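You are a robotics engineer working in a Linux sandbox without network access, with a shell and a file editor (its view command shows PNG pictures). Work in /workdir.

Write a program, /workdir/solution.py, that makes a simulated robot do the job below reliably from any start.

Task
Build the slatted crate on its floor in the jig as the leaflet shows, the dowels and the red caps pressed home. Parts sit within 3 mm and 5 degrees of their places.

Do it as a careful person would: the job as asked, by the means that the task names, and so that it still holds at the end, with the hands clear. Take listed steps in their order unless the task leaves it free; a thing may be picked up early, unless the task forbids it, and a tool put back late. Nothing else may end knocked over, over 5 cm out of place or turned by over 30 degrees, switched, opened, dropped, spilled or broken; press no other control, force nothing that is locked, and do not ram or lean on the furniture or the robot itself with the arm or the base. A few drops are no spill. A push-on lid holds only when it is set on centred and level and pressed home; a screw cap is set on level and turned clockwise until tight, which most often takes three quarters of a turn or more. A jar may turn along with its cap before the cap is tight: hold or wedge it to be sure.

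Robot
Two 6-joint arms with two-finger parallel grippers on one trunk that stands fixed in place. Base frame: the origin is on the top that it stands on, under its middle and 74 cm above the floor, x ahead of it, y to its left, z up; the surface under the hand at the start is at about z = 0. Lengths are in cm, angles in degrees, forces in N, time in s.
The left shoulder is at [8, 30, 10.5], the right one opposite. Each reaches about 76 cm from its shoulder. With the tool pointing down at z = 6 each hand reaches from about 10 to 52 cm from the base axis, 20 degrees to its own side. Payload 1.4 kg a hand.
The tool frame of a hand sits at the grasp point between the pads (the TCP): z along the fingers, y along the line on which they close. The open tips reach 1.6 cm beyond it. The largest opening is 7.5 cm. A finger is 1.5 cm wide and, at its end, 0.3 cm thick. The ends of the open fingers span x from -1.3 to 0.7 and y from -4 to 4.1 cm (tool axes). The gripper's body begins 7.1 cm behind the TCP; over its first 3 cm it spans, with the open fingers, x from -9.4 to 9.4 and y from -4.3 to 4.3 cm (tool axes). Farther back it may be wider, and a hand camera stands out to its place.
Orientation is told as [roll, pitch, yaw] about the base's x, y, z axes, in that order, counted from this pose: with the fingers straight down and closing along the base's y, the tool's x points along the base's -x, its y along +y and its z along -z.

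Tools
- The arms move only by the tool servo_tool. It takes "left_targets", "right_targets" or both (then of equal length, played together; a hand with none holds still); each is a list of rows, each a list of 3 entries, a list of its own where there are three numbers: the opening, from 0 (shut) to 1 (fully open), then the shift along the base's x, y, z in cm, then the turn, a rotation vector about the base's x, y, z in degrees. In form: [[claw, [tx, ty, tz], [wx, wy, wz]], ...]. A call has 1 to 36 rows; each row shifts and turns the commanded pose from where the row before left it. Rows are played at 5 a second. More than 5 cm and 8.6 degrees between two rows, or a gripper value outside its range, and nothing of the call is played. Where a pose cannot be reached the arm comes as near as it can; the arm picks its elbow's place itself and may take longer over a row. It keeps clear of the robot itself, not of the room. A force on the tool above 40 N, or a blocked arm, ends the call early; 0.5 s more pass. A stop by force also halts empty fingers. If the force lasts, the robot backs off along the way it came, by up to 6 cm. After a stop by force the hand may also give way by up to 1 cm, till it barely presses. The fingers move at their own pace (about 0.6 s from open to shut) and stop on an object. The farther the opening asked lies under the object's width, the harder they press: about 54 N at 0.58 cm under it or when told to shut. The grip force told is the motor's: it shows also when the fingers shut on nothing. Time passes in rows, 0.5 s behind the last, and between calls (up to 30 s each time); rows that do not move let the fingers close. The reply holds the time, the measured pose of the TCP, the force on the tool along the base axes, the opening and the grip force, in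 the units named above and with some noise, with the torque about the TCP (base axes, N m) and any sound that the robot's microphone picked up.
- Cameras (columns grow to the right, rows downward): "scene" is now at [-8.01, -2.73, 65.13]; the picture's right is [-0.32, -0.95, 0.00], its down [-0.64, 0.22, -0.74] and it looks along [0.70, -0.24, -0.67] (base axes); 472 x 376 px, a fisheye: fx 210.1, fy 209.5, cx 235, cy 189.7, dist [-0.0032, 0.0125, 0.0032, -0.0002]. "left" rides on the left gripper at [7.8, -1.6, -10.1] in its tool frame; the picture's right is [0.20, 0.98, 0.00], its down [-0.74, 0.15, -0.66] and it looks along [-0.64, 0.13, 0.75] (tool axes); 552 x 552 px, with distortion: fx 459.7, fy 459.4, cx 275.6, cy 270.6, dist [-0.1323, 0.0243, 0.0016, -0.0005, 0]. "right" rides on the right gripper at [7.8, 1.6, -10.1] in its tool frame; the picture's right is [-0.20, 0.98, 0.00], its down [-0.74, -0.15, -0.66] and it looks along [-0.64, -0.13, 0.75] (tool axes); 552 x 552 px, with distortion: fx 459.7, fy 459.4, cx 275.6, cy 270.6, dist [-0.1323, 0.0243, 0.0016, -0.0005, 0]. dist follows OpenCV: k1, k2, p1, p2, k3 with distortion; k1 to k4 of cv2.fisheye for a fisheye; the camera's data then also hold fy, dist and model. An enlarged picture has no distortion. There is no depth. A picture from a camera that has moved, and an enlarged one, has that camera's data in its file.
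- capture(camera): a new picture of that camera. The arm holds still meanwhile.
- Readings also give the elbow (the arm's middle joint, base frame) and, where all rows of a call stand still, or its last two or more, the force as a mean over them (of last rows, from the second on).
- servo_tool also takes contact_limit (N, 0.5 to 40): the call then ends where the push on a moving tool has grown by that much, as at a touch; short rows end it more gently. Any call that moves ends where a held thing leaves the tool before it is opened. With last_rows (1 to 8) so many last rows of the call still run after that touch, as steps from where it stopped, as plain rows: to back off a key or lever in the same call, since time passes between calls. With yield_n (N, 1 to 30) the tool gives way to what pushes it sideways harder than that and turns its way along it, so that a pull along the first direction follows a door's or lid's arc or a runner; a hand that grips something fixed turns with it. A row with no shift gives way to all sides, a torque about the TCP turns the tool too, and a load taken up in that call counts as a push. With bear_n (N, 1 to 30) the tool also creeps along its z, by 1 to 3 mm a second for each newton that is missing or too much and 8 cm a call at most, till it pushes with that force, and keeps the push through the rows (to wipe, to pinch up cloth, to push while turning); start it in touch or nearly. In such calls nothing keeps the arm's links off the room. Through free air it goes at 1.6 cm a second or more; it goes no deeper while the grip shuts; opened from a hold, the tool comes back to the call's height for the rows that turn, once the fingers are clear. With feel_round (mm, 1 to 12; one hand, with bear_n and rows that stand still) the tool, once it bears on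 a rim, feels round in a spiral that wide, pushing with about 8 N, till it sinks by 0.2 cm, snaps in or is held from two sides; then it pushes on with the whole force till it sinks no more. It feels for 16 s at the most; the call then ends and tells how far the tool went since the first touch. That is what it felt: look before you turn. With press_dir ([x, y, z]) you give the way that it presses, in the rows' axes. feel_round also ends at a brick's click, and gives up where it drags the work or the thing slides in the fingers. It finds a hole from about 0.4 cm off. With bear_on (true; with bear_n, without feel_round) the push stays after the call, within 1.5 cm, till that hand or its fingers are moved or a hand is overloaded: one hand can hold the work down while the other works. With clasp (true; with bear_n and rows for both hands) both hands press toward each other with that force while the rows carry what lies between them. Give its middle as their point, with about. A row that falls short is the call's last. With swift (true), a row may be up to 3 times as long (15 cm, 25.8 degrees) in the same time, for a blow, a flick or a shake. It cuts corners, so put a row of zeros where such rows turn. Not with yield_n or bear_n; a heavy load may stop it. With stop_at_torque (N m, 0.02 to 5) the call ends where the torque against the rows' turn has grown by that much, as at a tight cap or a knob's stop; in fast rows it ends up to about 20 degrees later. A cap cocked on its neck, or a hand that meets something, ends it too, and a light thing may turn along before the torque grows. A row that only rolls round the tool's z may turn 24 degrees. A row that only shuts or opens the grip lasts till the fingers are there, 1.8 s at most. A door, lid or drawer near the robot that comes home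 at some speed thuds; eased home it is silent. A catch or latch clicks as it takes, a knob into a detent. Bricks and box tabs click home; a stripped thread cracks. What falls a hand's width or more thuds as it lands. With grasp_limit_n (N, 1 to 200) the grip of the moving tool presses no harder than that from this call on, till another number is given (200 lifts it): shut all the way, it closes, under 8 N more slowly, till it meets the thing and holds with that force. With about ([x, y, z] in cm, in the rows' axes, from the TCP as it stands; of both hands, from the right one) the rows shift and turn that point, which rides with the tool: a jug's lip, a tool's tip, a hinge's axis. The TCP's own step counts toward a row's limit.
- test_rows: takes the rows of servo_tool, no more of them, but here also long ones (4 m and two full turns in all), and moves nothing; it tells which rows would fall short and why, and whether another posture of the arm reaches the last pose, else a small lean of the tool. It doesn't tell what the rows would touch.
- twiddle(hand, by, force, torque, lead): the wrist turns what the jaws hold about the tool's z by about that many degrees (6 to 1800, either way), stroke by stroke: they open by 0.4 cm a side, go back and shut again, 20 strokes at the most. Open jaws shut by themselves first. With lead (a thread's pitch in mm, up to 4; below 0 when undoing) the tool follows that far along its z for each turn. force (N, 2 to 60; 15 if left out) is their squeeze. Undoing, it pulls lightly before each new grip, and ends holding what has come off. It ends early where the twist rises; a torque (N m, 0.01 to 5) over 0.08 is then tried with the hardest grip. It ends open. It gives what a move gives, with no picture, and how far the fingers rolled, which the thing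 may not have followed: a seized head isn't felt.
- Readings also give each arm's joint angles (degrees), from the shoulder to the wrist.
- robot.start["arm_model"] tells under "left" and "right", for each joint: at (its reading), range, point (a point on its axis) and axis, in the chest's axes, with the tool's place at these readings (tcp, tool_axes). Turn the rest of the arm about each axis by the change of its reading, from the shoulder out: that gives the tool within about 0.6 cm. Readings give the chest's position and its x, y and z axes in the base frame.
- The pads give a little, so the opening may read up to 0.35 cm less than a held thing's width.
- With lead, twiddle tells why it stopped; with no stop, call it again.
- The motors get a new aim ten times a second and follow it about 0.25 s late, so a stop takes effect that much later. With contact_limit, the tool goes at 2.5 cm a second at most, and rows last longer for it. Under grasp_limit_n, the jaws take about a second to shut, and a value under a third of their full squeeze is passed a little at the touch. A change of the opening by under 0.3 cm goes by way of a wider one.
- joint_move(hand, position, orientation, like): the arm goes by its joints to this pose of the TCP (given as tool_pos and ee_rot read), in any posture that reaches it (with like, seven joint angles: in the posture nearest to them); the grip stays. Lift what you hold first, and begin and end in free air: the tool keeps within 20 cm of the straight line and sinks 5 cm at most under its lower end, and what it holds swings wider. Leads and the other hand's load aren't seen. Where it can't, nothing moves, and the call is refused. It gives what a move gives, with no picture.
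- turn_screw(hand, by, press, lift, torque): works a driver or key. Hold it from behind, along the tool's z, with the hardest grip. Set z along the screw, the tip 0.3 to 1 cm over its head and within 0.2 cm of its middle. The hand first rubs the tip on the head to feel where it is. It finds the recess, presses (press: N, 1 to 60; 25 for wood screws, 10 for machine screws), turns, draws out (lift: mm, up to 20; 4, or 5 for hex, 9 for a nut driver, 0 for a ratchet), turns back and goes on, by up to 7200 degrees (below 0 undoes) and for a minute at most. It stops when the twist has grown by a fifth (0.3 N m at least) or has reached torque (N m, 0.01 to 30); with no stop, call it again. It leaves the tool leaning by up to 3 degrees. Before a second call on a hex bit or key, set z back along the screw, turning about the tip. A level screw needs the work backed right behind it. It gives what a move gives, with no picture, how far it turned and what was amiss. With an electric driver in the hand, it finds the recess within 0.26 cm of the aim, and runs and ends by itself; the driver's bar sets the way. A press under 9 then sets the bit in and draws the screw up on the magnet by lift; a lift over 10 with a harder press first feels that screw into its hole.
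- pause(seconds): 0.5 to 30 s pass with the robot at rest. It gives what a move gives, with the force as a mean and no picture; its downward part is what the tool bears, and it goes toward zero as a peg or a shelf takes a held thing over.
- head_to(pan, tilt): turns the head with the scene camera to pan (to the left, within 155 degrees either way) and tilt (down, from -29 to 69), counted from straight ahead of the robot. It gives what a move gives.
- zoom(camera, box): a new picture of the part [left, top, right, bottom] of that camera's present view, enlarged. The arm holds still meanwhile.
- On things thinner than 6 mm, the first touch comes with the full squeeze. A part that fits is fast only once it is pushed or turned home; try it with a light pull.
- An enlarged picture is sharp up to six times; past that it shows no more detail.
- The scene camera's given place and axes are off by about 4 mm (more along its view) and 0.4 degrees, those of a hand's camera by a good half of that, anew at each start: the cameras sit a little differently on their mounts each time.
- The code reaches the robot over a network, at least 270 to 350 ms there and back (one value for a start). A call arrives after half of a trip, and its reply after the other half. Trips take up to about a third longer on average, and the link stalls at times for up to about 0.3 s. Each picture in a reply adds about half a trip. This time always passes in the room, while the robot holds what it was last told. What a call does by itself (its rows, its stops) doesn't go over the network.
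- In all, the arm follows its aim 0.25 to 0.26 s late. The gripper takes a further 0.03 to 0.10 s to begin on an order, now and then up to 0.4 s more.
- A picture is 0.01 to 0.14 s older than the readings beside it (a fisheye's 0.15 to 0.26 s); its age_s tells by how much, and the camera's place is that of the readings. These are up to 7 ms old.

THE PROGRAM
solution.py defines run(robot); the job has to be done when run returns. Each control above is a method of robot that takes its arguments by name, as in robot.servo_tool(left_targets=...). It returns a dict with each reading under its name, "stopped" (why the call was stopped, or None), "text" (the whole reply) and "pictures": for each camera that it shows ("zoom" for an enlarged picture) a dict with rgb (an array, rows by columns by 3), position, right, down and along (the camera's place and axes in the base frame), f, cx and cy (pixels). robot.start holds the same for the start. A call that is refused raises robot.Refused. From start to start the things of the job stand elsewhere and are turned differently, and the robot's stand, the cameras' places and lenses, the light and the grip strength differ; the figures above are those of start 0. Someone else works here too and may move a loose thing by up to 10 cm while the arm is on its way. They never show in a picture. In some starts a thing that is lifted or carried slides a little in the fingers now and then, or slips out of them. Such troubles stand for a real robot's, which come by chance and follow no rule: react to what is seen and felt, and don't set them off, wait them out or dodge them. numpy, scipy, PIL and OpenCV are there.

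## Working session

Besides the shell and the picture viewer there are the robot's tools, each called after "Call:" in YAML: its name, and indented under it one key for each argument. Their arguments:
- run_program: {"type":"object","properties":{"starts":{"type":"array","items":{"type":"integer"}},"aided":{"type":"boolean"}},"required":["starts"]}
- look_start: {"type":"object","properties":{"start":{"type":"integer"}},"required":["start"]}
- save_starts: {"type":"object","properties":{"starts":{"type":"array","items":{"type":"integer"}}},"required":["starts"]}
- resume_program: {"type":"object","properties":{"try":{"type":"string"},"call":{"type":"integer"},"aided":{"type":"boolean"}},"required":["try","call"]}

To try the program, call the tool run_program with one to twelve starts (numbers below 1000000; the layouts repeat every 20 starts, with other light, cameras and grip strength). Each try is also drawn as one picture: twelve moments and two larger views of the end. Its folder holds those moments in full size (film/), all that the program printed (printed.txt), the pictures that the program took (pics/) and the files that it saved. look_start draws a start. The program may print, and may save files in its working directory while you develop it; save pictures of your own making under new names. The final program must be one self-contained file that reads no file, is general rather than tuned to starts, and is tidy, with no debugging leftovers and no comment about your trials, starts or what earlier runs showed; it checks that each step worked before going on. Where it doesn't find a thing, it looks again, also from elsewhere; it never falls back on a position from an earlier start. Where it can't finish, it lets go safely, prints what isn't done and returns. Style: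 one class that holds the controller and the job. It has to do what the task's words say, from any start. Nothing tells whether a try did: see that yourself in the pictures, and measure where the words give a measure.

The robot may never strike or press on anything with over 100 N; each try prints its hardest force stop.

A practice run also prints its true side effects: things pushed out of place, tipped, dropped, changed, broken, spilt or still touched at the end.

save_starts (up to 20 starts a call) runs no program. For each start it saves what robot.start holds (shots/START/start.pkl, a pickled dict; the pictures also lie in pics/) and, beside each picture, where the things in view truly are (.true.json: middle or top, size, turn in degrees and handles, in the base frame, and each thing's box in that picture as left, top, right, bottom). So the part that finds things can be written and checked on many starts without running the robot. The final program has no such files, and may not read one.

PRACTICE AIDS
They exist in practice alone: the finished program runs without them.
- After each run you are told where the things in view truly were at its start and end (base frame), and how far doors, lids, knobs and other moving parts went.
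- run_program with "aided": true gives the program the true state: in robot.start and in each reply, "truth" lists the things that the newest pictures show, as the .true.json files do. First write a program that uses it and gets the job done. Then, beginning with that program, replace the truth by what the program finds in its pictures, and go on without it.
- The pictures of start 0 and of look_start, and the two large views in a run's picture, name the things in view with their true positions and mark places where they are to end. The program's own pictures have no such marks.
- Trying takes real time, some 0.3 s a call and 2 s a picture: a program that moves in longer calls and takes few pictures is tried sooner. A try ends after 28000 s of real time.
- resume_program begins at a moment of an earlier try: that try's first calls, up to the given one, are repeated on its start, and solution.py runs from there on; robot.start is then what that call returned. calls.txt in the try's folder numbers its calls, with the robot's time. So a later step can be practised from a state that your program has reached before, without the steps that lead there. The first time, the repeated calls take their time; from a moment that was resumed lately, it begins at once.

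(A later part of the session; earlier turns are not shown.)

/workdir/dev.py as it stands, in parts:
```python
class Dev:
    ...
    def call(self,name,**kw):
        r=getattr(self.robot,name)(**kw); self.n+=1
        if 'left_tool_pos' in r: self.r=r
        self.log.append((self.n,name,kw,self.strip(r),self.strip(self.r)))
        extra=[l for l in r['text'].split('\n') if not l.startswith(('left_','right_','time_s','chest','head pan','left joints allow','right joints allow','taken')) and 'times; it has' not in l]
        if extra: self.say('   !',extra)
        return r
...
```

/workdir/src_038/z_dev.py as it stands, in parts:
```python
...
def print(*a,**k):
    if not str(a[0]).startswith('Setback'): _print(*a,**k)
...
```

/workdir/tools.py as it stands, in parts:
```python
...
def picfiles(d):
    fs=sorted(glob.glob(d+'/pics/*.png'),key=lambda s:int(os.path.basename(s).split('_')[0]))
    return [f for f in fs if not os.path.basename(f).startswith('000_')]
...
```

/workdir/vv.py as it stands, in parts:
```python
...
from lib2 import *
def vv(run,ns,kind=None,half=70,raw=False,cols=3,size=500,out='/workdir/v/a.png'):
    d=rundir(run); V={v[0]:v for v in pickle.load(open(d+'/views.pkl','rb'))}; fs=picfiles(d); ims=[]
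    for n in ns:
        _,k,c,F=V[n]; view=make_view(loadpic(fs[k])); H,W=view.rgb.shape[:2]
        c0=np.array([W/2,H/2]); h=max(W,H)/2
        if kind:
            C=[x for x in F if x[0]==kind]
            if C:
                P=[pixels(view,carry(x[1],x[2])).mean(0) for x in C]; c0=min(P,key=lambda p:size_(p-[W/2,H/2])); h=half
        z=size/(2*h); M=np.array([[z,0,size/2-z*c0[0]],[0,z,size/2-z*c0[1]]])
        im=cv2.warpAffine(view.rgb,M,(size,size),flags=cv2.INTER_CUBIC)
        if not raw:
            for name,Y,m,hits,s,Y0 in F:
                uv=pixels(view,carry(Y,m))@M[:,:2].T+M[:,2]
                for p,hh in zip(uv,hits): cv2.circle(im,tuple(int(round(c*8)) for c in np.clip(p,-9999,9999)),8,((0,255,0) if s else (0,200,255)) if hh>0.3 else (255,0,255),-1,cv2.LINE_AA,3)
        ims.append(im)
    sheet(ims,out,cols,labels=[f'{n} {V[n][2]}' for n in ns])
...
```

Call:
run_program:
  starts: [900,901,902,903,904,907,908,909,912,913,917,919]

```text
start 900: the program ran to its end; ended at 1899 s after 1061 calls; force stops 0; side effects: none; picture: runs/038_start900/film.png
truly, at the start (base frame, cm): long drilled slat middle [22.9, 21.3, 0.8], turned 86.0 degrees; long drilled slat middle [38.3, 20.7, 0.8], turned -87.0 degrees; short drilled slat middle [19.4, -37.6, 0.8], turned 43.0 degrees; short drilled slat middle [61.7, -39.6, 0.8], turned -56.0 degrees; green slat middle [27.8, 20.0, 0.8], turned -90.0 degrees; green slat middle [44.9, 18.5, 0.8], turned -95.0 degrees; short drilled slat middle [14.7, -4.3, 0.8], turned 88.0 degrees; short drilled slat middle [57.6, -18.2, 0.8], turned -35.0 degrees; long drilled slat middle [49.8, 20.0, 0.8], turned -90.0 degrees; long drilled slat middle [33.3, 20.0, 0.8], turned -90.0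 degrees; crate handle middle [38.6, -36.7, 2.3], turned -85.0 degrees; crate handle middle [49.9, -35.3, 2.3], turned -87.0 degrees; corner dowel middle [23.8, -51.0, 6.8], turned -90.0 degrees; dowel cap middle [20.2, -14.9, 1.1], turned -169.0 degrees; dowel cap middle [31.6, -41.8, 1.1], turned -142.0 degrees; dowel cap middle [20.3, 5.4, 1.1], turned 32.0 degrees
truly, at the end (base frame, cm): long drilled slat middle [41.3, -10.0, 3.6], turned 90.0 degrees; long drilled slat middle [29.2, -9.9, 3.6], turned -90.0 degrees; short drilled slat middle [35.2, -19.9, 5.2], turned 0.0 degrees; short drilled slat middle [35.2, -19.9, 8.4], turned 0.0 degrees; green slat middle [41.3, -9.9, 6.8], turned -90.0 degrees; green slat middle [29.2, -9.9, 6.8], turned -90.0 degrees; short drilled slat middle [35.3, 0.0, 5.2], turned 0.0 degrees; short drilled slat middle [35.4, 0.1, 8.4], turned 0.0 degrees; long drilled slat middle [29.2, -10.0, 10.0], turned -91.0 degrees; long drilled slat middle [41.3, -9.9, 10.0], turned -91.0 degrees; crate handle middle [35.2, -19.9, 13.1], turned 0.0 degrees; crate handle middle [35.4, 0.1, 13.1], turned 0.0 degrees; corner dowel middle [41.4, 0.0, 7.4], turned -15.0 degrees; dowel cap middle [29.2, -19.9, 13.5], turned 27.0 degrees; dowel cap middle [29.3, 0.1, 13.5], turned 101.0 degrees; dowel cap middle [40.7, -0.4, 13.9], turned -78.0 degrees
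Setback: the cap lies askew in the fingers.
Setback: the cap isn't where it was.
The crate is built.

start 901: the program ran to its end; ended at 1927 s after 1171 calls; force stops 0; side effects: none; picture: runs/038_start901/film.png
truly, at the start (base frame, cm): long drilled slat middle [13.0, 50.6, 0.8], turned -134.0 degrees; long drilled slat middle [38.3, 40.0, 0.8], turned -91.0 degrees; short drilled slat middle [9.2, -6.5, 0.8], turned 85.0 degrees; short drilled slat middle [55.6, 1.6, 0.8], turned 92.0 degrees; green slat middle [28.4, 40.1, 0.8], turned -86.0 degrees; green slat middle [45.2, 42.0, 0.8], turned -88.0 degrees; short drilled slat middle [48.8, -7.5, 0.8], turned 74.0 degrees; short drilled slat middle [24.3, -16.8, 0.8], turned -130.0 degrees; long drilled slat middle [50.4, 41.9, 0.8], turned -90.0 degrees; long drilled slat middle [33.3, 40.0, 0.8], turned -90.0 degrees; crate handle middle [38.8, -16.1, 2.3], turned 70.0 degrees; crate handle middle [58.6, -31.1, 2.3], turned 14.0 degrees; corner dowel middle [23.8, -31.0, 6.8], turned -90.0 degrees; corner dowel middle [28.8, -31.0, 6.8], turned -94.0 degrees; corner dowel middle [33.8, -31.0, 6.8], turned -90.0 degrees; corner dowel middle [38.8, -31.0, 6.8], turned -90.0 degrees
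truly, at the end (base frame, cm): long drilled slat middle [41.3, 10.0, 3.6], turned 90.0 degrees; long drilled slat middle [41.3, 10.1, 10.0], turned 90.0 degrees; short drilled slat middle [35.3, 20.0, 5.2], turned 180.0 degrees; short drilled slat middle [35.3, 0.0, 8.4], turned -180.0 degrees; green slat middle [41.3, 10.1, 6.8], turned 90.0 degrees; green slat middle [29.3, 10.1, 6.8], turned 90.0 degrees; short drilled slat middle [35.3, 0.0, 5.2], turned 0.0 degrees; short drilled slat middle [35.3, 20.0, 8.4], turned 0.0 degrees; long drilled slat middle [29.3, 10.0, 10.0], turned 90.0 degrees; long drilled slat middle [29.3, 10.0, 3.6], turned 90.0 degrees; crate handle middle [35.3, 20.1, 13.1], turned -180.0 degrees; crate handle middle [35.2, 0.1, 13.1], turned 0.0 degrees; dowel cap middle [29.3, 20.1, 13.5], turned 159.0 degrees; dowel cap middle [41.3, 20.0, 13.5], turned 105.0 degrees; dowel cap middle [41.3, 0.0, 13.5], turned 91.0 degrees; dowel cap middle [29.3, 0.1, 13.5], turned -169.0 degrees
Setback: the short slat isn't where it was.
Setback: the robot's own body is in the way.
The crate is built.

start 902: the program ran to its end; ended at 1729 s after 1052 calls; force stops 0; side effects: none; picture: runs/038_start902/film.png
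truly, at the start (base frame, cm): long drilled slat middle [10.3, -2.5, 0.8], turned 98.0 degrees; long drilled slat middle [39.3, 11.9, 0.8], turned -85.0 degrees; short drilled slat middle [16.0, -33.5, 0.8], turned -96.0 degrees; short drilled slat middle [33.8, -46.9, 0.8], turned -89.0 degrees; green slat middle [17.1, -1.0, 0.8], turned -92.0 degrees; green slat middle [44.6, 11.2, 0.8], turned -90.0 degrees; short drilled slat middle [19.6, -48.7, 0.8], turned 8.0 degrees; long drilled slat middle [49.4, 8.5, 0.8], turned -91.0 degrees; long drilled slat middle [29.8, 12.9, 0.8], turned -67.0 degrees; crate handle middle [60.0, -29.2, 2.3], turned 100.0 degrees; crate handle middle [55.2, -53.2, 2.3], turned -40.0 degrees; corner dowel middle [23.8, -61.0, 6.8], turned -90.0 degrees; corner dowel middle [28.8, -61.0, 6.8], turned -90.0 degrees; corner dowel middle [33.8, -61.0, 6.8], turned -90.0 degrees; dowel cap middle [21.6, -33.3, 1.1], turned 47.0 degrees; dowel cap middle [21.7, -12.2, 1.1], turned 10.0 degrees
truly, at the end (base frame, cm): long drilled slat middle [41.2, -20.0, 3.6], turned 90.0 degrees; long drilled slat middle [41.2, -20.0, 10.0], turned -90.0 degrees; short drilled slat middle [35.2, -30.0, 8.4], turned 0.0 degrees; short drilled slat middle [35.2, -10.0, 5.2], turned 0.0 degrees; green slat middle [41.1, -20.0, 6.8], turned -90.0 degrees; green slat middle [29.2, -20.0, 6.8], turned -90.0 degrees; short drilled slat middle [35.2, -30.0, 5.2], turned 0.0 degrees; short drilled slat middle [35.2, -10.0, 8.4], turned 180.0 degrees; long drilled slat middle [29.2, -20.0, 10.0], turned -90.0 degrees; long drilled slat middle [29.2, -20.0, 3.6], turned -90.0 degrees; crate handle middle [35.2, -30.0, 13.1], turned 0.0 degrees; crate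 handle middle [35.2, -10.1, 13.1], turned 0.0 degrees; dowel cap middle [29.2, -10.0, 13.5], turned 91.0 degrees; dowel cap middle [29.2, -30.0, 13.5], turned -84.0 degrees; dowel cap middle [41.2, -10.0, 13.5], turned -13.0 degrees; dowel cap middle [41.2, -30.0, 13.5], turned 52.0 degrees
The crate is built.

start 903: the program ran to its end; ended at 1925 s after 1128 calls; force stops 0; side effects: none; picture: runs/038_start903/film.png
truly, at the start (base frame, cm): long drilled slat middle [25.9, 33.9, 0.8], turned -85.0 degrees; long drilled slat middle [37.9, 28.3, 0.8], turned -89.0 degrees; short drilled slat middle [18.7, -22.9, 0.8], turned 171.0 degrees; short drilled slat middle [48.5, -26.0, 0.8], turned -91.0 degrees; green slat middle [15.9, 23.3, 0.8], turned -85.0 degrees; green slat middle [43.7, 30.3, 0.8], turned -94.0 degrees; short drilled slat middle [13.5, -1.9, 0.8], turned -58.0 degrees; short drilled slat middle [37.3, -27.1, 0.8], turned -117.0 degrees; long drilled slat middle [50.2, 30.2, 0.8], turned -91.0 degrees; long drilled slat middle [32.4, 33.7, 0.8], turned -89.0 degrees; crate handle middle [35.3, -46.5, 2.3], turned -179.0 degrees; crate handle middle [57.1, -20.4, 2.3], turned 119.0 degrees; corner dowel middle [38.8, -41.0, 6.8], turned -90.0 degrees; dowel cap middle [20.6, -15.2, 1.1], turned -36.0 degrees; dowel cap middle [4.8, -17.8, 1.1], turned 25.0 degrees; leaflet middle [63.7, 24.1, 13.3], turned -88.0 degrees
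truly, at the end (base frame, cm): long drilled slat middle [29.3, 0.1, 10.0], turned 90.0 degrees; long drilled slat middle [29.2, 0.0, 3.6], turned -90.0 degrees; short drilled slat middle [35.2, -10.0, 5.2], turned 180.0 degrees; short drilled slat middle [35.3, -10.0, 8.4], turned 179.0 degrees; green slat middle [41.2, -0.1, 6.8], turned -90.0 degrees; green slat middle [29.3, 0.1, 6.8], turned 90.0 degrees; short drilled slat middle [35.2, 10.0, 5.2], turned 0.0 degrees; short drilled slat middle [35.2, 9.9, 8.4], turned 0.0 degrees; long drilled slat middle [41.3, -0.1, 10.0], turned 90.0 degrees; long drilled slat middle [41.2, -0.1, 3.6], turned 90.0 degrees; crate handle middle [35.2, 9.9, 13.1], turned 179.0 degrees; crate handle middle [35.3, -10.0, 13.1], turned 179.0 degrees; dowel cap middle [41.3, 9.9, 13.5], turned 25.0 degrees; dowel cap middle [29.3, 10.0, 13.5], turned -137.0 degrees; dowel cap middle [29.2, -10.0, 13.5], turned 42.0 degrees; dowel cap middle [41.2, -10.1, 13.5], turned -43.0 degrees
The crate is built.

start 904: the program ran to its end; ended at 2199 s after 1166 calls; force stops 0; side effects: none; picture: runs/038_start904/film.png
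truly, at the start (base frame, cm): long drilled slat middle [1.1, 47.4, 0.8], turned -36.0 degrees; long drilled slat middle [33.5, 53.0, 0.8], turned -85.0 degrees; short drilled slat middle [19.9, -4.3, 0.8], turned -118.0 degrees; short drilled slat middle [48.2, -16.8, 0.8], turned 178.0 degrees; green slat middle [17.2, 50.7, 0.8], turned -96.0 degrees; green slat middle [40.4, 57.5, 0.8], turned -88.0 degrees; short drilled slat middle [7.6, -12.8, 0.8], turned 76.0 degrees; short drilled slat middle [35.6, -1.4, 0.8], turned -95.0 degrees; long drilled slat middle [44.8, 55.0, 0.8], turned -90.0 degrees; long drilled slat middle [25.0, 56.4, 0.8], turned -89.0 degrees; crate handle middle [10.5, 10.7, 2.3], turned 166.0 degrees; crate handle middle [52.4, 12.5, 2.3], turned 132.0 degrees; corner dowel middle [18.8, -16.0, 6.8], turned -90.0 degrees; corner dowel middle [23.8, -16.0, 6.8], turned -90.0 degrees; corner dowel middle [28.8, -16.0, 6.8], turned -90.0 degrees; corner dowel middle [33.8, -16.0, 6.8], turned -90.0 degrees
truly, at the end (base frame, cm): long drilled slat middle [24.2, 25.0, 10.0], turned 90.0 degrees; long drilled slat middle [24.2, 25.0, 3.6], turned -90.0 degrees; short drilled slat middle [30.2, 34.9, 8.4], turned 0.0 degrees; short drilled slat middle [30.2, 14.9, 8.4], turned 180.0 degrees; green slat middle [36.2, 25.0, 6.8], turned 90.0 degrees; green slat middle [24.2, 25.0, 6.8], turned 90.0 degrees; short drilled slat middle [30.2, 34.9, 5.2], turned 180.0 degrees; short drilled slat middle [30.2, 14.9, 5.2], turned 0.0 degrees; long drilled slat middle [36.2, 25.0, 10.0], turned 90.0 degrees; long drilled slat middle [36.2, 25.0, 3.6], turned -90.0 degrees; crate handle middle [30.2, 34.9, 13.1], turned -180.0 degrees; crate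 handle middle [30.2, 15.0, 13.1], turned -180.0 degrees; dowel cap middle [36.2, 15.0, 13.5], turned 127.0 degrees; dowel cap middle [24.2, 35.0, 13.5], turned 176.0 degrees; dowel cap middle [36.2, 35.0, 13.5], turned 175.0 degrees; dowel cap middle [24.2, 15.0, 13.5], turned 140.0 degrees
Setback: the long slat isn't where it was.
The crate is built.

start 907: the program ran to its end; ended at 1927 s after 1108 calls; force stops 0; side effects: none; picture: runs/038_start907/film.png
truly, at the start (base frame, cm): long drilled slat middle [23.2, 49.1, 0.8], turned -90.0 degrees; short drilled slat middle [31.1, -7.8, 0.8], turned -75.0 degrees; short drilled slat middle [57.2, 2.7, 0.8], turned -35.0 degrees; green slat middle [27.8, 50.0, 0.8], turned -90.0 degrees; green slat middle [44.6, 52.5, 0.8], turned -89.0 degrees; short drilled slat middle [24.4, -5.4, 0.8], turned -86.0 degrees; short drilled slat middle [11.0, -11.3, 0.8], turned -74.0 degrees; long drilled slat middle [49.7, 50.5, 0.8], turned -88.0 degrees; long drilled slat middle [8.3, 49.0, 0.8], turned 106.0 degrees; crate handle middle [23.8, -26.8, 2.3], turned -174.0 degrees; crate handle middle [50.4, -12.5, 2.3], turned 9.0 degrees; corner dowel middle [23.8, -21.0, 6.8], turned -90.0 degrees; corner dowel middle [28.8, -21.0, 6.8], turned -90.0 degrees; corner dowel middle [33.8, -21.0, 6.8], turned -90.0 degrees; corner dowel middle [38.8, -21.0, 6.8], turned -90.0 degrees; dowel cap middle [8.8, 14.6, 1.1], turned 69.0 degrees
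truly, at the end (base frame, cm): long drilled slat middle [41.2, 20.0, 10.0], turned 90.0 degrees; long drilled slat middle [29.2, 20.0, 3.6], turned 90.0 degrees; short drilled slat middle [35.2, 9.9, 5.2], turned 0.0 degrees; short drilled slat middle [35.2, 10.0, 8.4], turned 0.0 degrees; green slat middle [41.2, 20.0, 6.8], turned 90.0 degrees; green slat middle [29.2, 20.0, 6.8], turned 90.0 degrees; short drilled slat middle [35.2, 30.0, 8.4], turned 0.0 degrees; short drilled slat middle [35.2, 29.9, 5.2], turned 0.0 degrees; long drilled slat middle [29.2, 20.0, 10.0], turned 90.0 degrees; long drilled slat middle [41.2, 19.9, 3.6], turned -90.0 degrees; crate handle middle [35.2, 10.0, 13.1], turned 0.0 degrees; crate handle middle [35.2, 29.9, 13.1], turned 0.0 degrees; dowel cap middle [29.2, 30.0, 13.5], turned 129.0 degrees; dowel cap middle [41.2, 10.0, 13.5], turned 33.0 degrees; dowel cap middle [41.2, 30.0, 13.5], turned -73.0 degrees; dowel cap middle [29.2, 10.0, 13.5], turned 160.0 degrees
Setback: the handle slipped out of the fingers.
A handle slipped from the right hand.
The crate is built.

start 908: the program ran to its end; ended at 1841 s after 1071 calls; force stops 0; side effects: none; picture: runs/038_start908/film.png
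truly, at the start (base frame, cm): long drilled slat middle [15.1, 60.6, 0.8], turned 45.0 degrees; long drilled slat middle [39.2, 61.6, 0.8], turned -91.0 degrees; short drilled slat middle [27.3, 4.7, 0.8], turned 105.0 degrees; short drilled slat middle [56.5, -11.9, 0.8], turned 117.0 degrees; green slat middle [27.4, 62.3, 0.8], turned -89.0 degrees; green slat middle [44.4, 60.8, 0.8], turned -91.0 degrees; short drilled slat middle [15.4, -6.8, 0.8], turned 81.0 degrees; short drilled slat middle [41.1, 5.1, 0.8], turned 66.0 degrees; long drilled slat middle [49.5, 60.2, 0.8], turned -91.0 degrees; long drilled slat middle [33.5, 63.6, 0.8], turned -85.0 degrees; crate handle middle [33.3, 3.0, 2.3], turned -90.0 degrees; crate handle middle [56.0, 12.1, 2.3], turned -100.0 degrees; corner dowel middle [23.8, -11.0, 6.8], turned -90.0 degrees; corner dowel middle [28.8, -11.0, 6.8], turned -90.0 degrees; corner dowel middle [33.8, -11.0, 6.8], turned -90.0 degrees; corner dowel middle [38.8, -11.0, 6.8], turned -90.0 degrees
truly, at the end (base frame, cm): long drilled slat middle [41.2, 29.9, 3.6], turned 90.0 degrees; long drilled slat middle [41.1, 29.9, 10.0], turned 90.0 degrees; short drilled slat middle [35.2, 19.9, 5.2], turned 180.0 degrees; short drilled slat middle [35.1, 20.0, 8.4], turned 180.0 degrees; green slat middle [41.2, 29.9, 6.8], turned 90.0 degrees; green slat middle [29.2, 30.0, 6.8], turned 90.0 degrees; short drilled slat middle [35.2, 40.0, 5.2], turned 180.0 degrees; short drilled slat middle [35.2, 40.0, 8.4], turned 180.0 degrees; long drilled slat middle [29.2, 29.9, 10.0], turned -90.0 degrees; long drilled slat middle [29.2, 30.0, 3.6], turned 90.0 degrees; crate handle middle [35.2, 40.0, 13.1], turned 0.0 degrees; crate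 handle middle [35.2, 20.0, 13.1], turned 0.0 degrees; dowel cap middle [41.2, 20.0, 13.5], turned 3.0 degrees; dowel cap middle [29.2, 20.0, 13.5], turned 26.0 degrees; dowel cap middle [29.2, 40.0, 13.5], turned 70.0 degrees; dowel cap middle [41.2, 40.0, 13.5], turned -117.0 degrees
Setback: the short slat isn't where it was.
The crate is built.

start 909: the program ran to its end; ended at 1858 s after 1042 calls; force stops 0; side effects: none; picture: runs/038_start909/film.png
truly, at the start (base frame, cm): long drilled slat middle [19.5, 57.8, 0.8], turned -88.0 degrees; long drilled slat middle [36.6, 61.0, 0.8], turned -82.0 degrees; short drilled slat middle [58.7, 2.1, 0.8], turned 49.0 degrees; short drilled slat middle [58.2, 15.2, 0.8], turned -18.0 degrees; green slat middle [0.8, 48.8, 0.8], turned -64.0 degrees; green slat middle [44.3, 64.0, 0.8], turned -96.0 degrees; short drilled slat middle [10.1, -12.5, 0.8], turned 93.0 degrees; short drilled slat middle [12.4, 15.0, 0.8], turned -118.0 degrees; long drilled slat middle [49.9, 61.2, 0.8], turned -91.0 degrees; long drilled slat middle [27.1, 59.4, 0.8], turned 104.0 degrees; crate handle middle [31.6, 3.5, 2.3], turned -119.0 degrees; crate handle middle [56.6, 23.0, 2.3], turned 6.0 degrees; corner dowel middle [23.8, -11.0, 6.8], turned -90.0 degrees; corner dowel middle [28.8, -11.0, 6.8], turned -90.0 degrees; corner dowel middle [33.8, -11.0, 6.8], turned -90.0 degrees; corner dowel middle [38.8, -11.0, 6.8], turned -90.0 degrees
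truly, at the end (base frame, cm): long drilled slat middle [41.2, 29.9, 3.6], turned 90.0 degrees; long drilled slat middle [41.2, 30.0, 10.0], turned 90.0 degrees; short drilled slat middle [35.2, 19.9, 8.4], turned 180.0 degrees; short drilled slat middle [35.2, 39.9, 8.4], turned 0.0 degrees; green slat middle [41.2, 29.9, 6.8], turned 90.0 degrees; green slat middle [29.2, 29.9, 6.8], turned 90.0 degrees; short drilled slat middle [35.2, 40.0, 5.2], turned -180.0 degrees; short drilled slat middle [35.2, 19.9, 5.2], turned 0.0 degrees; long drilled slat middle [29.2, 29.9, 10.0], turned -90.0 degrees; long drilled slat middle [29.3, 29.9, 3.6], turned -90.0 degrees; crate handle middle [35.1, 40.0, 13.1], turned 0.0 degrees; crate handle middle [35.2, 19.8, 13.1], turned 0.0 degrees; dowel cap middle [41.2, 39.9, 13.5], turned 117.0 degrees; dowel cap middle [29.2, 19.9, 13.5], turned 38.0 degrees; dowel cap middle [29.2, 39.9, 13.5], turned 147.0 degrees; dowel cap middle [41.2, 19.9, 13.5], turned 52.0 degrees
The crate is built.

start 912: the program ran to its end; ended at 2063 s after 1139 calls; force stops 0; side effects: none; picture: runs/038_start912/film.png
truly, at the start (base frame, cm): long drilled slat middle [9.7, 9.6, 0.8], turned -1.0 degrees; long drilled slat middle [39.5, 19.5, 0.8], turned -86.0 degrees; short drilled slat middle [27.8, -39.3, 0.8], turned -81.0 degrees; short drilled slat middle [55.1, -26.2, 0.8], turned -21.0 degrees; green slat middle [24.8, 18.6, 0.8], turned -88.0 degrees; green slat middle [44.8, 25.0, 0.8], turned -88.0 degrees; short drilled slat middle [22.0, -36.4, 0.8], turned -88.0 degrees; short drilled slat middle [42.7, -40.4, 0.8], turned -78.0 degrees; long drilled slat middle [49.8, 20.0, 0.8], turned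 -90.0 degrees; long drilled slat middle [32.2, 18.8, 0.8], turned -87.0 degrees; crate handle middle [33.5, -36.3, 2.3], turned -91.0 degrees; crate handle middle [55.9, -41.8, 2.3], turned 117.0 degrees; corner dowel middle [23.8, -51.0, 6.8], turned -90.0 degrees; dowel cap middle [21.3, -13.2, 1.1], turned 18.0 degrees; dowel cap middle [11.8, -6.0, 1.1], turned -38.0 degrees; dowel cap middle [15.5, -23.5, 1.1], turned -58.0 degrees
truly, at the end (base frame, cm): long drilled slat middle [41.2, -10.0, 3.6], turned 90.0 degrees; long drilled slat middle [41.2, -10.0, 10.0], turned -90.0 degrees; short drilled slat middle [35.3, 0.0, 5.2], turned 0.0 degrees; short drilled slat middle [35.2, -20.0, 8.4], turned -1.0 degrees; green slat middle [41.2, -10.0, 6.8], turned -90.0 degrees; green slat middle [29.2, -9.9, 6.8], turned -90.0 degrees; short drilled slat middle [35.2, 0.0, 8.4], turned 0.0 degrees; short drilled slat middle [35.2, -20.0, 5.2], turned 0.0 degrees; long drilled slat middle [29.2, -9.9, 10.0], turned -90.0 degrees; long drilled slat middle [29.2, -9.9, 3.6], turned -90.0 degrees; crate handle middle [35.2, 0.1, 13.1], turned 180.0 degrees; crate handle middle [35.2, -20.0, 13.1], turned 180.0 degrees; dowel cap middle [29.3, 0.0, 13.5], turned 112.0 degrees; dowel cap middle [41.2, -20.0, 13.5], turned -98.0 degrees; dowel cap middle [41.3, 0.0, 13.5], turned 13.0 degrees; dowel cap middle [29.2, -20.0, 13.5], turned -169.0 degrees
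The crate is built.

start 913: the program ran to its end; ended at 1761 s after 1012 calls; force stops 0; side effects: none; picture: runs/038_start913/film.png
truly, at the start (base frame, cm): long drilled slat middle [10.1, 54.6, 0.8], turned -100.0 degrees; long drilled slat middle [38.5, 58.6, 0.8], turned -89.0 degrees; short drilled slat middle [35.0, 5.3, 0.8], turned 102.0 degrees; short drilled slat middle [46.3, 7.0, 0.8], turned 90.0 degrees; green slat middle [27.7, 61.1, 0.8], turned -92.0 degrees; green slat middle [45.0, 58.1, 0.8], turned -93.0 degrees; short drilled slat middle [19.2, 9.6, 0.8], turned 117.0 degrees; short drilled slat middle [58.5, 15.0, 0.8], turned 144.0 degrees; long drilled slat middle [50.5, 60.4, 0.8], turned -90.0 degrees; long drilled slat middle [33.1, 64.2, 0.8], turned -89.0 degrees; crate handle middle [37.4, -14.9, 2.3], turned 5.0 degrees; crate handle middle [51.9, -5.9, 2.3], turned 167.0 degrees; corner dowel middle [23.8, -11.0, 6.8], turned -90.0 degrees; corner dowel middle [28.8, -11.0, 6.8], turned -90.0 degrees; corner dowel middle [33.8, -11.0, 6.8], turned -90.0 degrees; corner dowel middle [38.8, -11.0, 6.8], turned -90.0 degrees
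truly, at the end (base frame, cm): long drilled slat middle [41.2, 29.9, 3.6], turned -90.0 degrees; long drilled slat middle [41.2, 29.9, 10.0], turned 90.0 degrees; short drilled slat middle [35.2, 19.9, 5.2], turned 180.0 degrees; short drilled slat middle [35.2, 39.9, 8.4], turned 180.0 degrees; green slat middle [41.2, 30.0, 6.8], turned -90.0 degrees; green slat middle [29.2, 30.0, 6.8], turned 90.0 degrees; short drilled slat middle [35.3, 39.9, 5.2], turned -180.0 degrees; short drilled slat middle [35.2, 20.0, 8.4], turned -180.0 degrees; long drilled slat middle [29.2, 29.9, 10.0], turned -90.0 degrees; long drilled slat middle [29.2, 30.0, 3.6], turned -90.0 degrees; crate handle middle [35.2, 19.9, 13.1], turned 180.0 degrees; crate handle middle [35.2, 39.9, 13.1], turned -180.0 degrees; dowel cap middle [41.2, 40.0, 13.5], turned -175.0 degrees; dowel cap middle [29.2, 20.0, 13.5], turned -137.0 degrees; dowel cap middle [41.2, 20.0, 13.5], turned 122.0 degrees; dowel cap middle [29.2, 40.0, 13.5], turned -159.0 degrees
The crate is built.

start 917: the program ran to its end; ended at 1763 s after 1152 calls; force stops 0; side effects: none; picture: runs/038_start917/film.png
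truly, at the start (base frame, cm): long drilled slat middle [11.5, 58.0, 0.8], turned 17.0 degrees; long drilled slat middle [39.2, 60.0, 0.8], turned -95.0 degrees; short drilled slat middle [35.3, 0.9, 0.8], turned -72.0 degrees; short drilled slat middle [44.7, 3.3, 0.8], turned 86.0 degrees; green slat middle [28.1, 63.3, 0.8], turned -87.0 degrees; green slat middle [44.3, 60.0, 0.8], turned -90.0 degrees; short drilled slat middle [18.4, 7.0, 0.8], turned -66.0 degrees; short drilled slat middle [57.9, 0.5, 0.8], turned 116.0 degrees; long drilled slat middle [48.7, 68.3, 0.8], turned -89.0 degrees; long drilled slat middle [33.1, 59.7, 0.8], turned -91.0 degrees; crate handle middle [4.7, 13.6, 2.3], turned 122.0 degrees; crate handle middle [57.5, 21.1, 2.3], turned -141.0 degrees; corner dowel middle [23.8, -11.0, 6.8], turned -90.0 degrees; corner dowel middle [28.8, -11.0, 6.8], turned -90.0 degrees; corner dowel middle [33.8, -11.0, 6.8], turned -90.0 degrees; corner dowel middle [38.8, -11.0, 6.8], turned -90.0 degrees
truly, at the end (base frame, cm): long drilled slat middle [29.2, 29.9, 3.6], turned 90.0 degrees; long drilled slat middle [41.2, 29.9, 10.0], turned 90.0 degrees; short drilled slat middle [35.2, 19.9, 5.2], turned 0.0 degrees; short drilled slat middle [35.2, 39.9, 8.4], turned 180.0 degrees; green slat middle [41.2, 29.9, 6.8], turned 90.0 degrees; green slat middle [29.2, 29.9, 6.8], turned 90.0 degrees; short drilled slat middle [35.2, 39.9, 5.2], turned 0.0 degrees; short drilled slat middle [35.1, 19.9, 8.4], turned -180.0 degrees; long drilled slat middle [29.2, 29.8, 10.0], turned -90.0 degrees; long drilled slat middle [41.2, 29.9, 3.6], turned 90.0 degrees; crate handle middle [35.1, 39.9, 13.1], turned 180.0 degrees; crate handle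 middle [35.1, 19.9, 13.1], turned -180.0 degrees; dowel cap middle [29.2, 19.9, 13.5], turned -47.0 degrees; dowel cap middle [41.2, 39.9, 13.5], turned 68.0 degrees; dowel cap middle [29.2, 39.9, 13.5], turned -144.0 degrees; dowel cap middle [41.2, 19.9, 13.5], turned 127.0 degrees
The crate is built.

start 919: the program ran to its end; ended at 1914 s after 1056 calls; force stops 0; side effects: none; picture: runs/038_start919/film.png
truly, at the start (base frame, cm): long drilled slat middle [16.7, 60.8, 0.8], turned 68.0 degrees; long drilled slat middle [38.7, 69.8, 0.8], turned 96.0 degrees; short drilled slat middle [25.0, 2.5, 0.8], turned -94.0 degrees; short drilled slat middle [61.1, -6.0, 0.8], turned -123.0 degrees; green slat middle [29.1, 59.7, 0.8], turned -90.0 degrees; green slat middle [44.3, 60.0, 0.8], turned -90.0 degrees; short drilled slat middle [12.3, -5.1, 0.8], turned -127.0 degrees; short drilled slat middle [41.5, 14.3, 0.8], turned 0.0 degrees; long drilled slat middle [49.4, 43.8, 0.8], turned 95.0 degrees; long drilled slat middle [33.3, 60.0, 0.8], turned -90.0 degrees; crate handle middle [35.1, 3.0, 2.3], turned -76.0 degrees; crate handle middle [48.2, -10.5, 2.3], turned -86.0 degrees; corner dowel middle [23.8, -11.0, 6.8], turned -90.0 degrees; corner dowel middle [28.8, -11.0, 6.8], turned -90.0 degrees; corner dowel middle [33.8, -11.0, 6.8], turned -90.0 degrees; corner dowel middle [38.8, -11.0, 6.8], turned -90.0 degrees
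truly, at the end (base frame, cm): long drilled slat middle [41.2, 30.0, 3.6], turned -90.0 degrees; long drilled slat middle [29.2, 30.0, 10.0], turned 90.0 degrees; short drilled slat middle [35.2, 40.0, 5.2], turned 0.0 degrees; short drilled slat middle [35.2, 20.0, 8.4], turned 180.0 degrees; green slat middle [41.2, 30.0, 6.8], turned -90.0 degrees; green slat middle [29.2, 30.0, 6.8], turned -90.0 degrees; short drilled slat middle [35.2, 20.0, 5.2], turned 0.0 degrees; short drilled slat middle [35.2, 40.0, 8.4], turned 0.0 degrees; long drilled slat middle [41.2, 30.0, 10.0], turned -90.0 degrees; long drilled slat middle [29.2, 30.0, 3.6], turned -90.0 degrees; crate handle middle [35.2, 40.0, 13.1], turned 0.0 degrees; crate handle middle [35.2, 20.0, 13.1], turned 0.0 degrees; dowel cap middle [41.2, 20.0, 13.5], turned 18.0 degrees; dowel cap middle [41.2, 40.0, 13.5], turned -7.0 degrees; dowel cap middle [29.2, 40.0, 13.5], turned -94.0 degrees; dowel cap middle [29.2, 20.0, 13.5], turned 56.0 degrees
The crate is built.
```

```bash
cd /workdir; cp solution.py final_038.py; ls runs/038_start900 runs/038_start900/film; cat runs/038_start900/printed.txt; grep -n -i "snap\|pop\|thud\|click" runs/038_start900/calls.txt | cut -c1-200 | head -20; sed -n 1,5p runs/038_start900/calls.txt | cut -c1-250; tail -150 runs/038_start900/calls.txt | cut -c1-60 | tr '\n' ';' | cut -c1-5000
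```

```text
runs/038_start900:
calls.txt
film
film.png
pics
printed.txt
solution.py

runs/038_start900/film:
00_0s.png
01_37s.png
02_105s.png
03_171s.png
04_264s.png
05_411s.png
06_631s.png
07_778s.png
08_967s.png
09_1198s.png
10_1560s.png
11_1899s.png
Setback: the cap lies askew in the fingers.
Setback: the cap isn't where it was.
The crate is built.
1 0.2 s capture
2 3.7 s servo_tool
3 9.9 s servo_tool
4 10.3 s capture
5 13.9 s servo_tool
912 1614.8 s capture;913 1615.4 s capture;914 1615.9 s zoom;915 1620.2 s servo_tool;916 1621.8 s servo_tool;917 1624.5 s servo_tool;918 1624.8 s zoom;919 1625.5 s zoom;920 1626.2 s capture;921 1626.8 s capture;922 1627.5 s test_rows;923 1627.9 s test_rows;924 1628.4 s test_rows;925 1634.3 s servo_tool;926 1634.7 s capture;927 1637.5 s servo_tool;928 1637.8 s capture;929 1640.3 s servo_tool;930 1642.0 s servo_tool;931 1645.5 s servo_tool;932 1645.8 s capture;933 1646.4 s zoom;934 1654.3 s servo_tool;935 1657.6 s servo_tool;936 1657.9 s capture;937 1658.5 s capture;938 1659.1 s zoom;939 1661.2 s servo_tool;940 1662.8 s servo_tool;941 1664.2 s servo_tool;942 1665.7 s servo_tool;943 1667.2 s servo_tool;944 1668.8 s servo_tool;945 1669.2 s capture;946 1669.8 s capture;947 1670.4 s zoom;948 1672.6 s servo_tool;949 1673.0 s capture;950 1674.5 s servo_tool;951 1675.6 s servo_tool;952 1676.7 s servo_tool;953 1677.2 s capture;954 1677.8 s capture;955 1678.4 s zoom;956 1681.1 s servo_tool;957 1682.6 s servo_tool;958 1685.3 s servo_tool;959 1685.7 s zoom;960 1686.3 s capture;961 1686.9 s capture;962 1687.8 s test_rows;963 1688.2 s test_rows;964 1688.6 s test_rows;965 1689.0 s test_rows;966 1689.4 s test_rows;967 1689.8 s test_rows;968 1695.4 s servo_tool;969 1695.9 s capture;970 1698.6 s servo_tool;971 1699.1 s capture;972 1701.7 s servo_tool;973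 1703.2 s servo_tool;974 1706.7 s servo_tool;975 1707.0 s capture;976 1707.7 s zoom;977 1716.2 s servo_tool;978 1718.1 s servo_tool;979 1724.4 s servo_tool;980 1732.7 s servo_tool;981 1733.8 s servo_tool;982 1734.3 s capture;983 1734.9 s capture;984 1735.5 s zoom;985 1737.8 s servo_tool;986 1738.2 s capture;987 1738.9 s capture;988 1739.4 s zoom;989 1741.7 s servo_tool;990 1742.1 s capture;991 1743.5 s servo_tool;992 1744.6 s servo_tool;993 1745.8 s servo_tool;994 1746.2 s capture;995 1747.0 s capture;996 1747.6 s zoom;997 1749.4 s servo_tool;998 1750.9 s servo_tool;999 1759.1 s servo_tool;1000 1760.2 s servo_tool;1001 1762.9 s servo_tool;1002 1763.4 s zoom;1003 1764.0 s capture;1004 1769.1 s servo_tool;1005 1769.5 s capture;1006 1770.1 s zoom;1007 1770.7 s zoom;1008 1778.7 s servo_tool;1009 1779.0 s zoom;1010 1787.9 s servo_tool;1011 1789.2 s servo_tool;1012 1789.6 s capture;1013 1794.6 s servo_tool;1014 1795.0 s capture;1015 1805.7 s servo_tool;1016 1809.2 s servo_tool;1017 1809.7 s capture;1018 1811.5 s servo_tool;1019 1811.9 s capture;1020 1814.4 s servo_tool;1021 1815.8 s servo_tool;1022 1818.5 s servo_tool;1023 1819.0 s capture;1024 1819.6 s zoom;1025 1827.4 s servo_tool;1026 1835.8 s servo_tool;1027 1838.0 s servo_tool;1028 1838.4 s capture;1029 1839.0 s capture;1030 1839.7 s zoom;1031 1841.7 s servo_tool;1032 1843.2 s servo_tool;1033 1844.7 s servo_tool;1034 1846.2 s servo_tool;1035 1846.8 s capture;1036 1847.4 s capture;1037 1848.0 s zoom;1038 1850.3 s servo_tool;1039 1850.7 s capture;1040 1852.7 s servo_tool;1041 1853.9 s servo_tool;1042 1855.0 s servo_tool;1043 1856.1 s servo_tool;1044 1856.5 s capture;1045 1857.2 s capture;1046 1857.7 s zoom;1047 1859.5 s servo_tool;1048 1861.0 s servo_tool;1049 1863.7 s servo_tool;1050 1864.1 s zoom;1051 1864.7 s capture;1052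 1865.3 s capture;1053 1871.2 s servo_tool;1054 1871.6 s capture;1055 1877.5 s servo_tool;1056 1878.0 s capture;1057 1878.7 s zoom;1058 1887.1 s servo_tool;1059 1889.5 s servo_tool;1060 1897.7 s servo_tool;1061 1898.8 s servo_tool;
```

View /workdir/runs/038_start900/film.png

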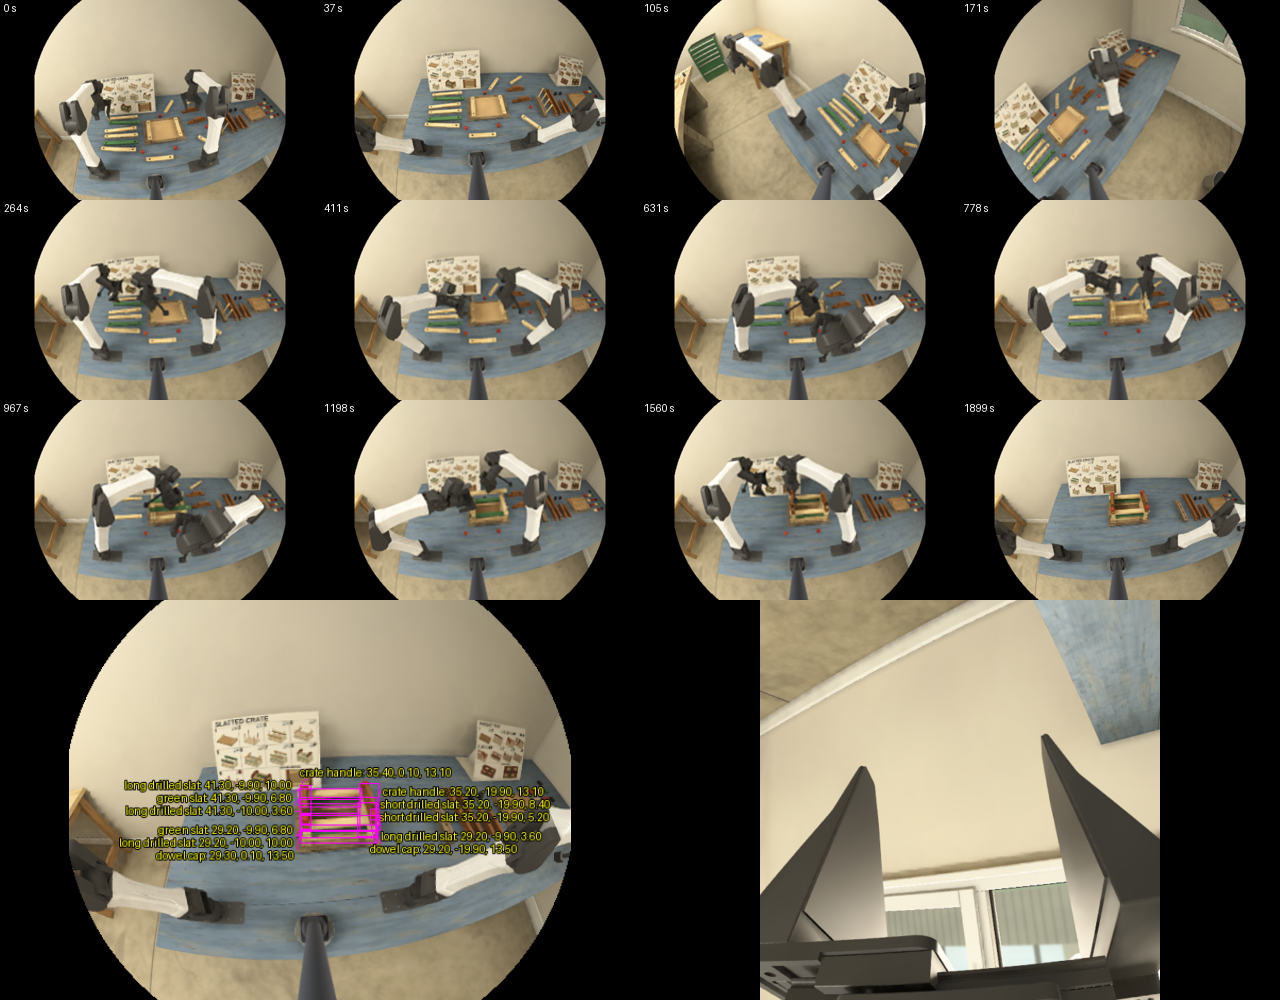

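```bash
cd /workdir; cat > pv.py <<'E'
# pv.py RUN call... [cols= size= crop=red] : raw pictures of a final run by call number
import sys,glob,cv2,numpy as np,os
kw=dict(a.split('=') for a in sys.argv[2:] if '=' in a)
d='/workdir/runs/'+sys.argv[1]
calls=[l.split() for l in open(d+'/calls.txt')]
pc=[int(c[0]) for c in calls if c[3] in('capture','zoom')]
fs=sorted(glob.glob(d+'/pics/*.png'),key=lambda f:int(os.path.basename(f).split('_')[0]))
fs=[f for f in fs if int(os.path.basename(f).split('_')[0])>0]
print(len(pc),len(fs),[os.path.basename(f) for f in fs[:6]+fs[-4:]])
m=dict(zip(pc[::-1],fs[::-1])); S=int(kw.get('size',400)); cols=int(kw.get('cols',3)); ims=[]
for n in [int(a) for a in sys.argv[2:] if a.isdigit()]:
    im=cv2.resize(cv2.imread(m[n]),(S,S),interpolation=cv2.INTER_AREA); cv2.putText(im,f'{n} {os.path.basename(m[n])}',(3,14),0,0.5,(255,0,255)); ims.append(im)
while len(ims)%cols: ims.append(0*ims[0])
cv2.imwrite('/workdir/v/a.png',np.vstack([np.hstack(ims[i:i+cols]) for i in range(0,len(ims),cols)]))
E
sed -n 835,921p runs/038_start900/calls.txt | awk '{printf "%s %s;", $1, substr($4,1,1)}'; python pv.py 038_start900 1054 1056 1057 size=500
```

```text
835 c;836 c;837 t;838 t;839 t;840 t;841 t;842 t;843 t;844 s;845 c;846 s;847 c;848 s;849 s;850 s;851 c;852 z;853 s;854 s;855 s;856 s;857 s;858 c;859 c;860 z;861 s;862 s;863 s;864 s;865 s;866 s;867 c;868 c;869 z;870 s;871 s;872 s;873 s;874 c;875 c;876 c;877 z;878 s;879 s;880 s;881 s;882 s;883 s;884 s;885 s;886 s;887 z;888 c;889 c;890 s;891 c;892 z;893 s;894 c;895 z;896 s;897 s;898 s;899 s;900 s;901 s;902 s;903 s;904 s;905 s;906 s;907 s;908 s;909 s;910 s;911 s;912 c;913 c;914 z;915 s;916 s;917 s;918 z;919 z;920 c;921 c;443 443 ['001_left.png', '005_right.png', '010_scene.png', '011_zoom.png', '012_zoom.png',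 '013_zoom.png', '1113_right.png', '1115_right.png', '1117_left.png', '1118_zoom.png']
```

View /workdir/v/a.png

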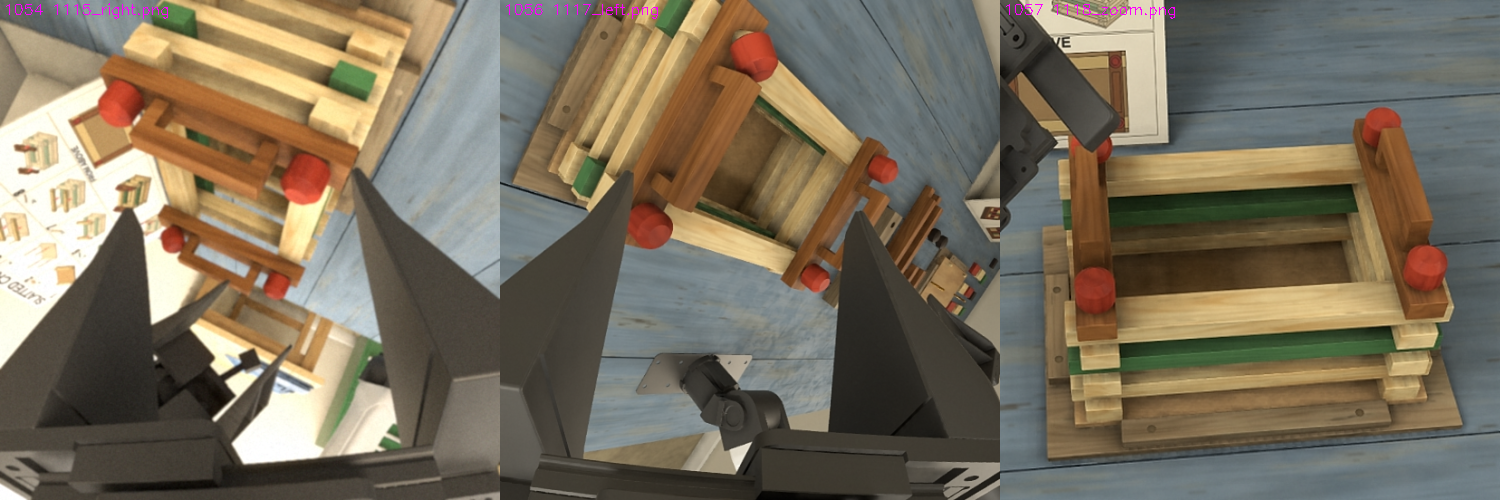

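```bash
cd /workdir; python pv.py 038_start900 858 859 867 868 875 876 888 889 891 894 912 913 size=380 cols=4 >/dev/null; sed -n 866,917p runs/038_start900/calls.txt | awk '{printf "%s %s %s;", $1, $2, substr($4,1,1)}'
```

```text
866 1554.7 s;867 1555.1 c;868 1555.8 c;869 1556.3 z;870 1558.2 s;871 1560.1 s;872 1561.8 s;873 1563.6 s;874 1564.2 c;875 1564.9 c;876 1565.6 c;877 1566.2 z;878 1568.2 s;879 1569.8 s;880 1571.3 s;881 1572.8 s;882 1574.3 s;883 1575.8 s;884 1577.3 s;885 1579.3 s;886 1582.3 s;887 1582.8 z;888 1583.4 c;889 1584.2 c;890 1587.0 s;891 1587.4 c;892 1588.0 z;893 1590.5 s;894 1590.8 c;895 1591.5 z;896 1593.9 s;897 1595.5 s;898 1597.0 s;899 1598.8 s;900 1600.5 s;901 1602.2 s;902 1603.7 s;903 1605.2 s;904 1606.3 s;905 1607.4 s;906 1608.6 s;907 1609.7 s;908 1610.8 s;909 1611.8 s;910 1612.9 s;911 1614.3 s;912 1614.8 c;913 1615.4 c;914 1615.9 z;915 1620.2 s;916 1621.8 s;917 1624.5 s;
```

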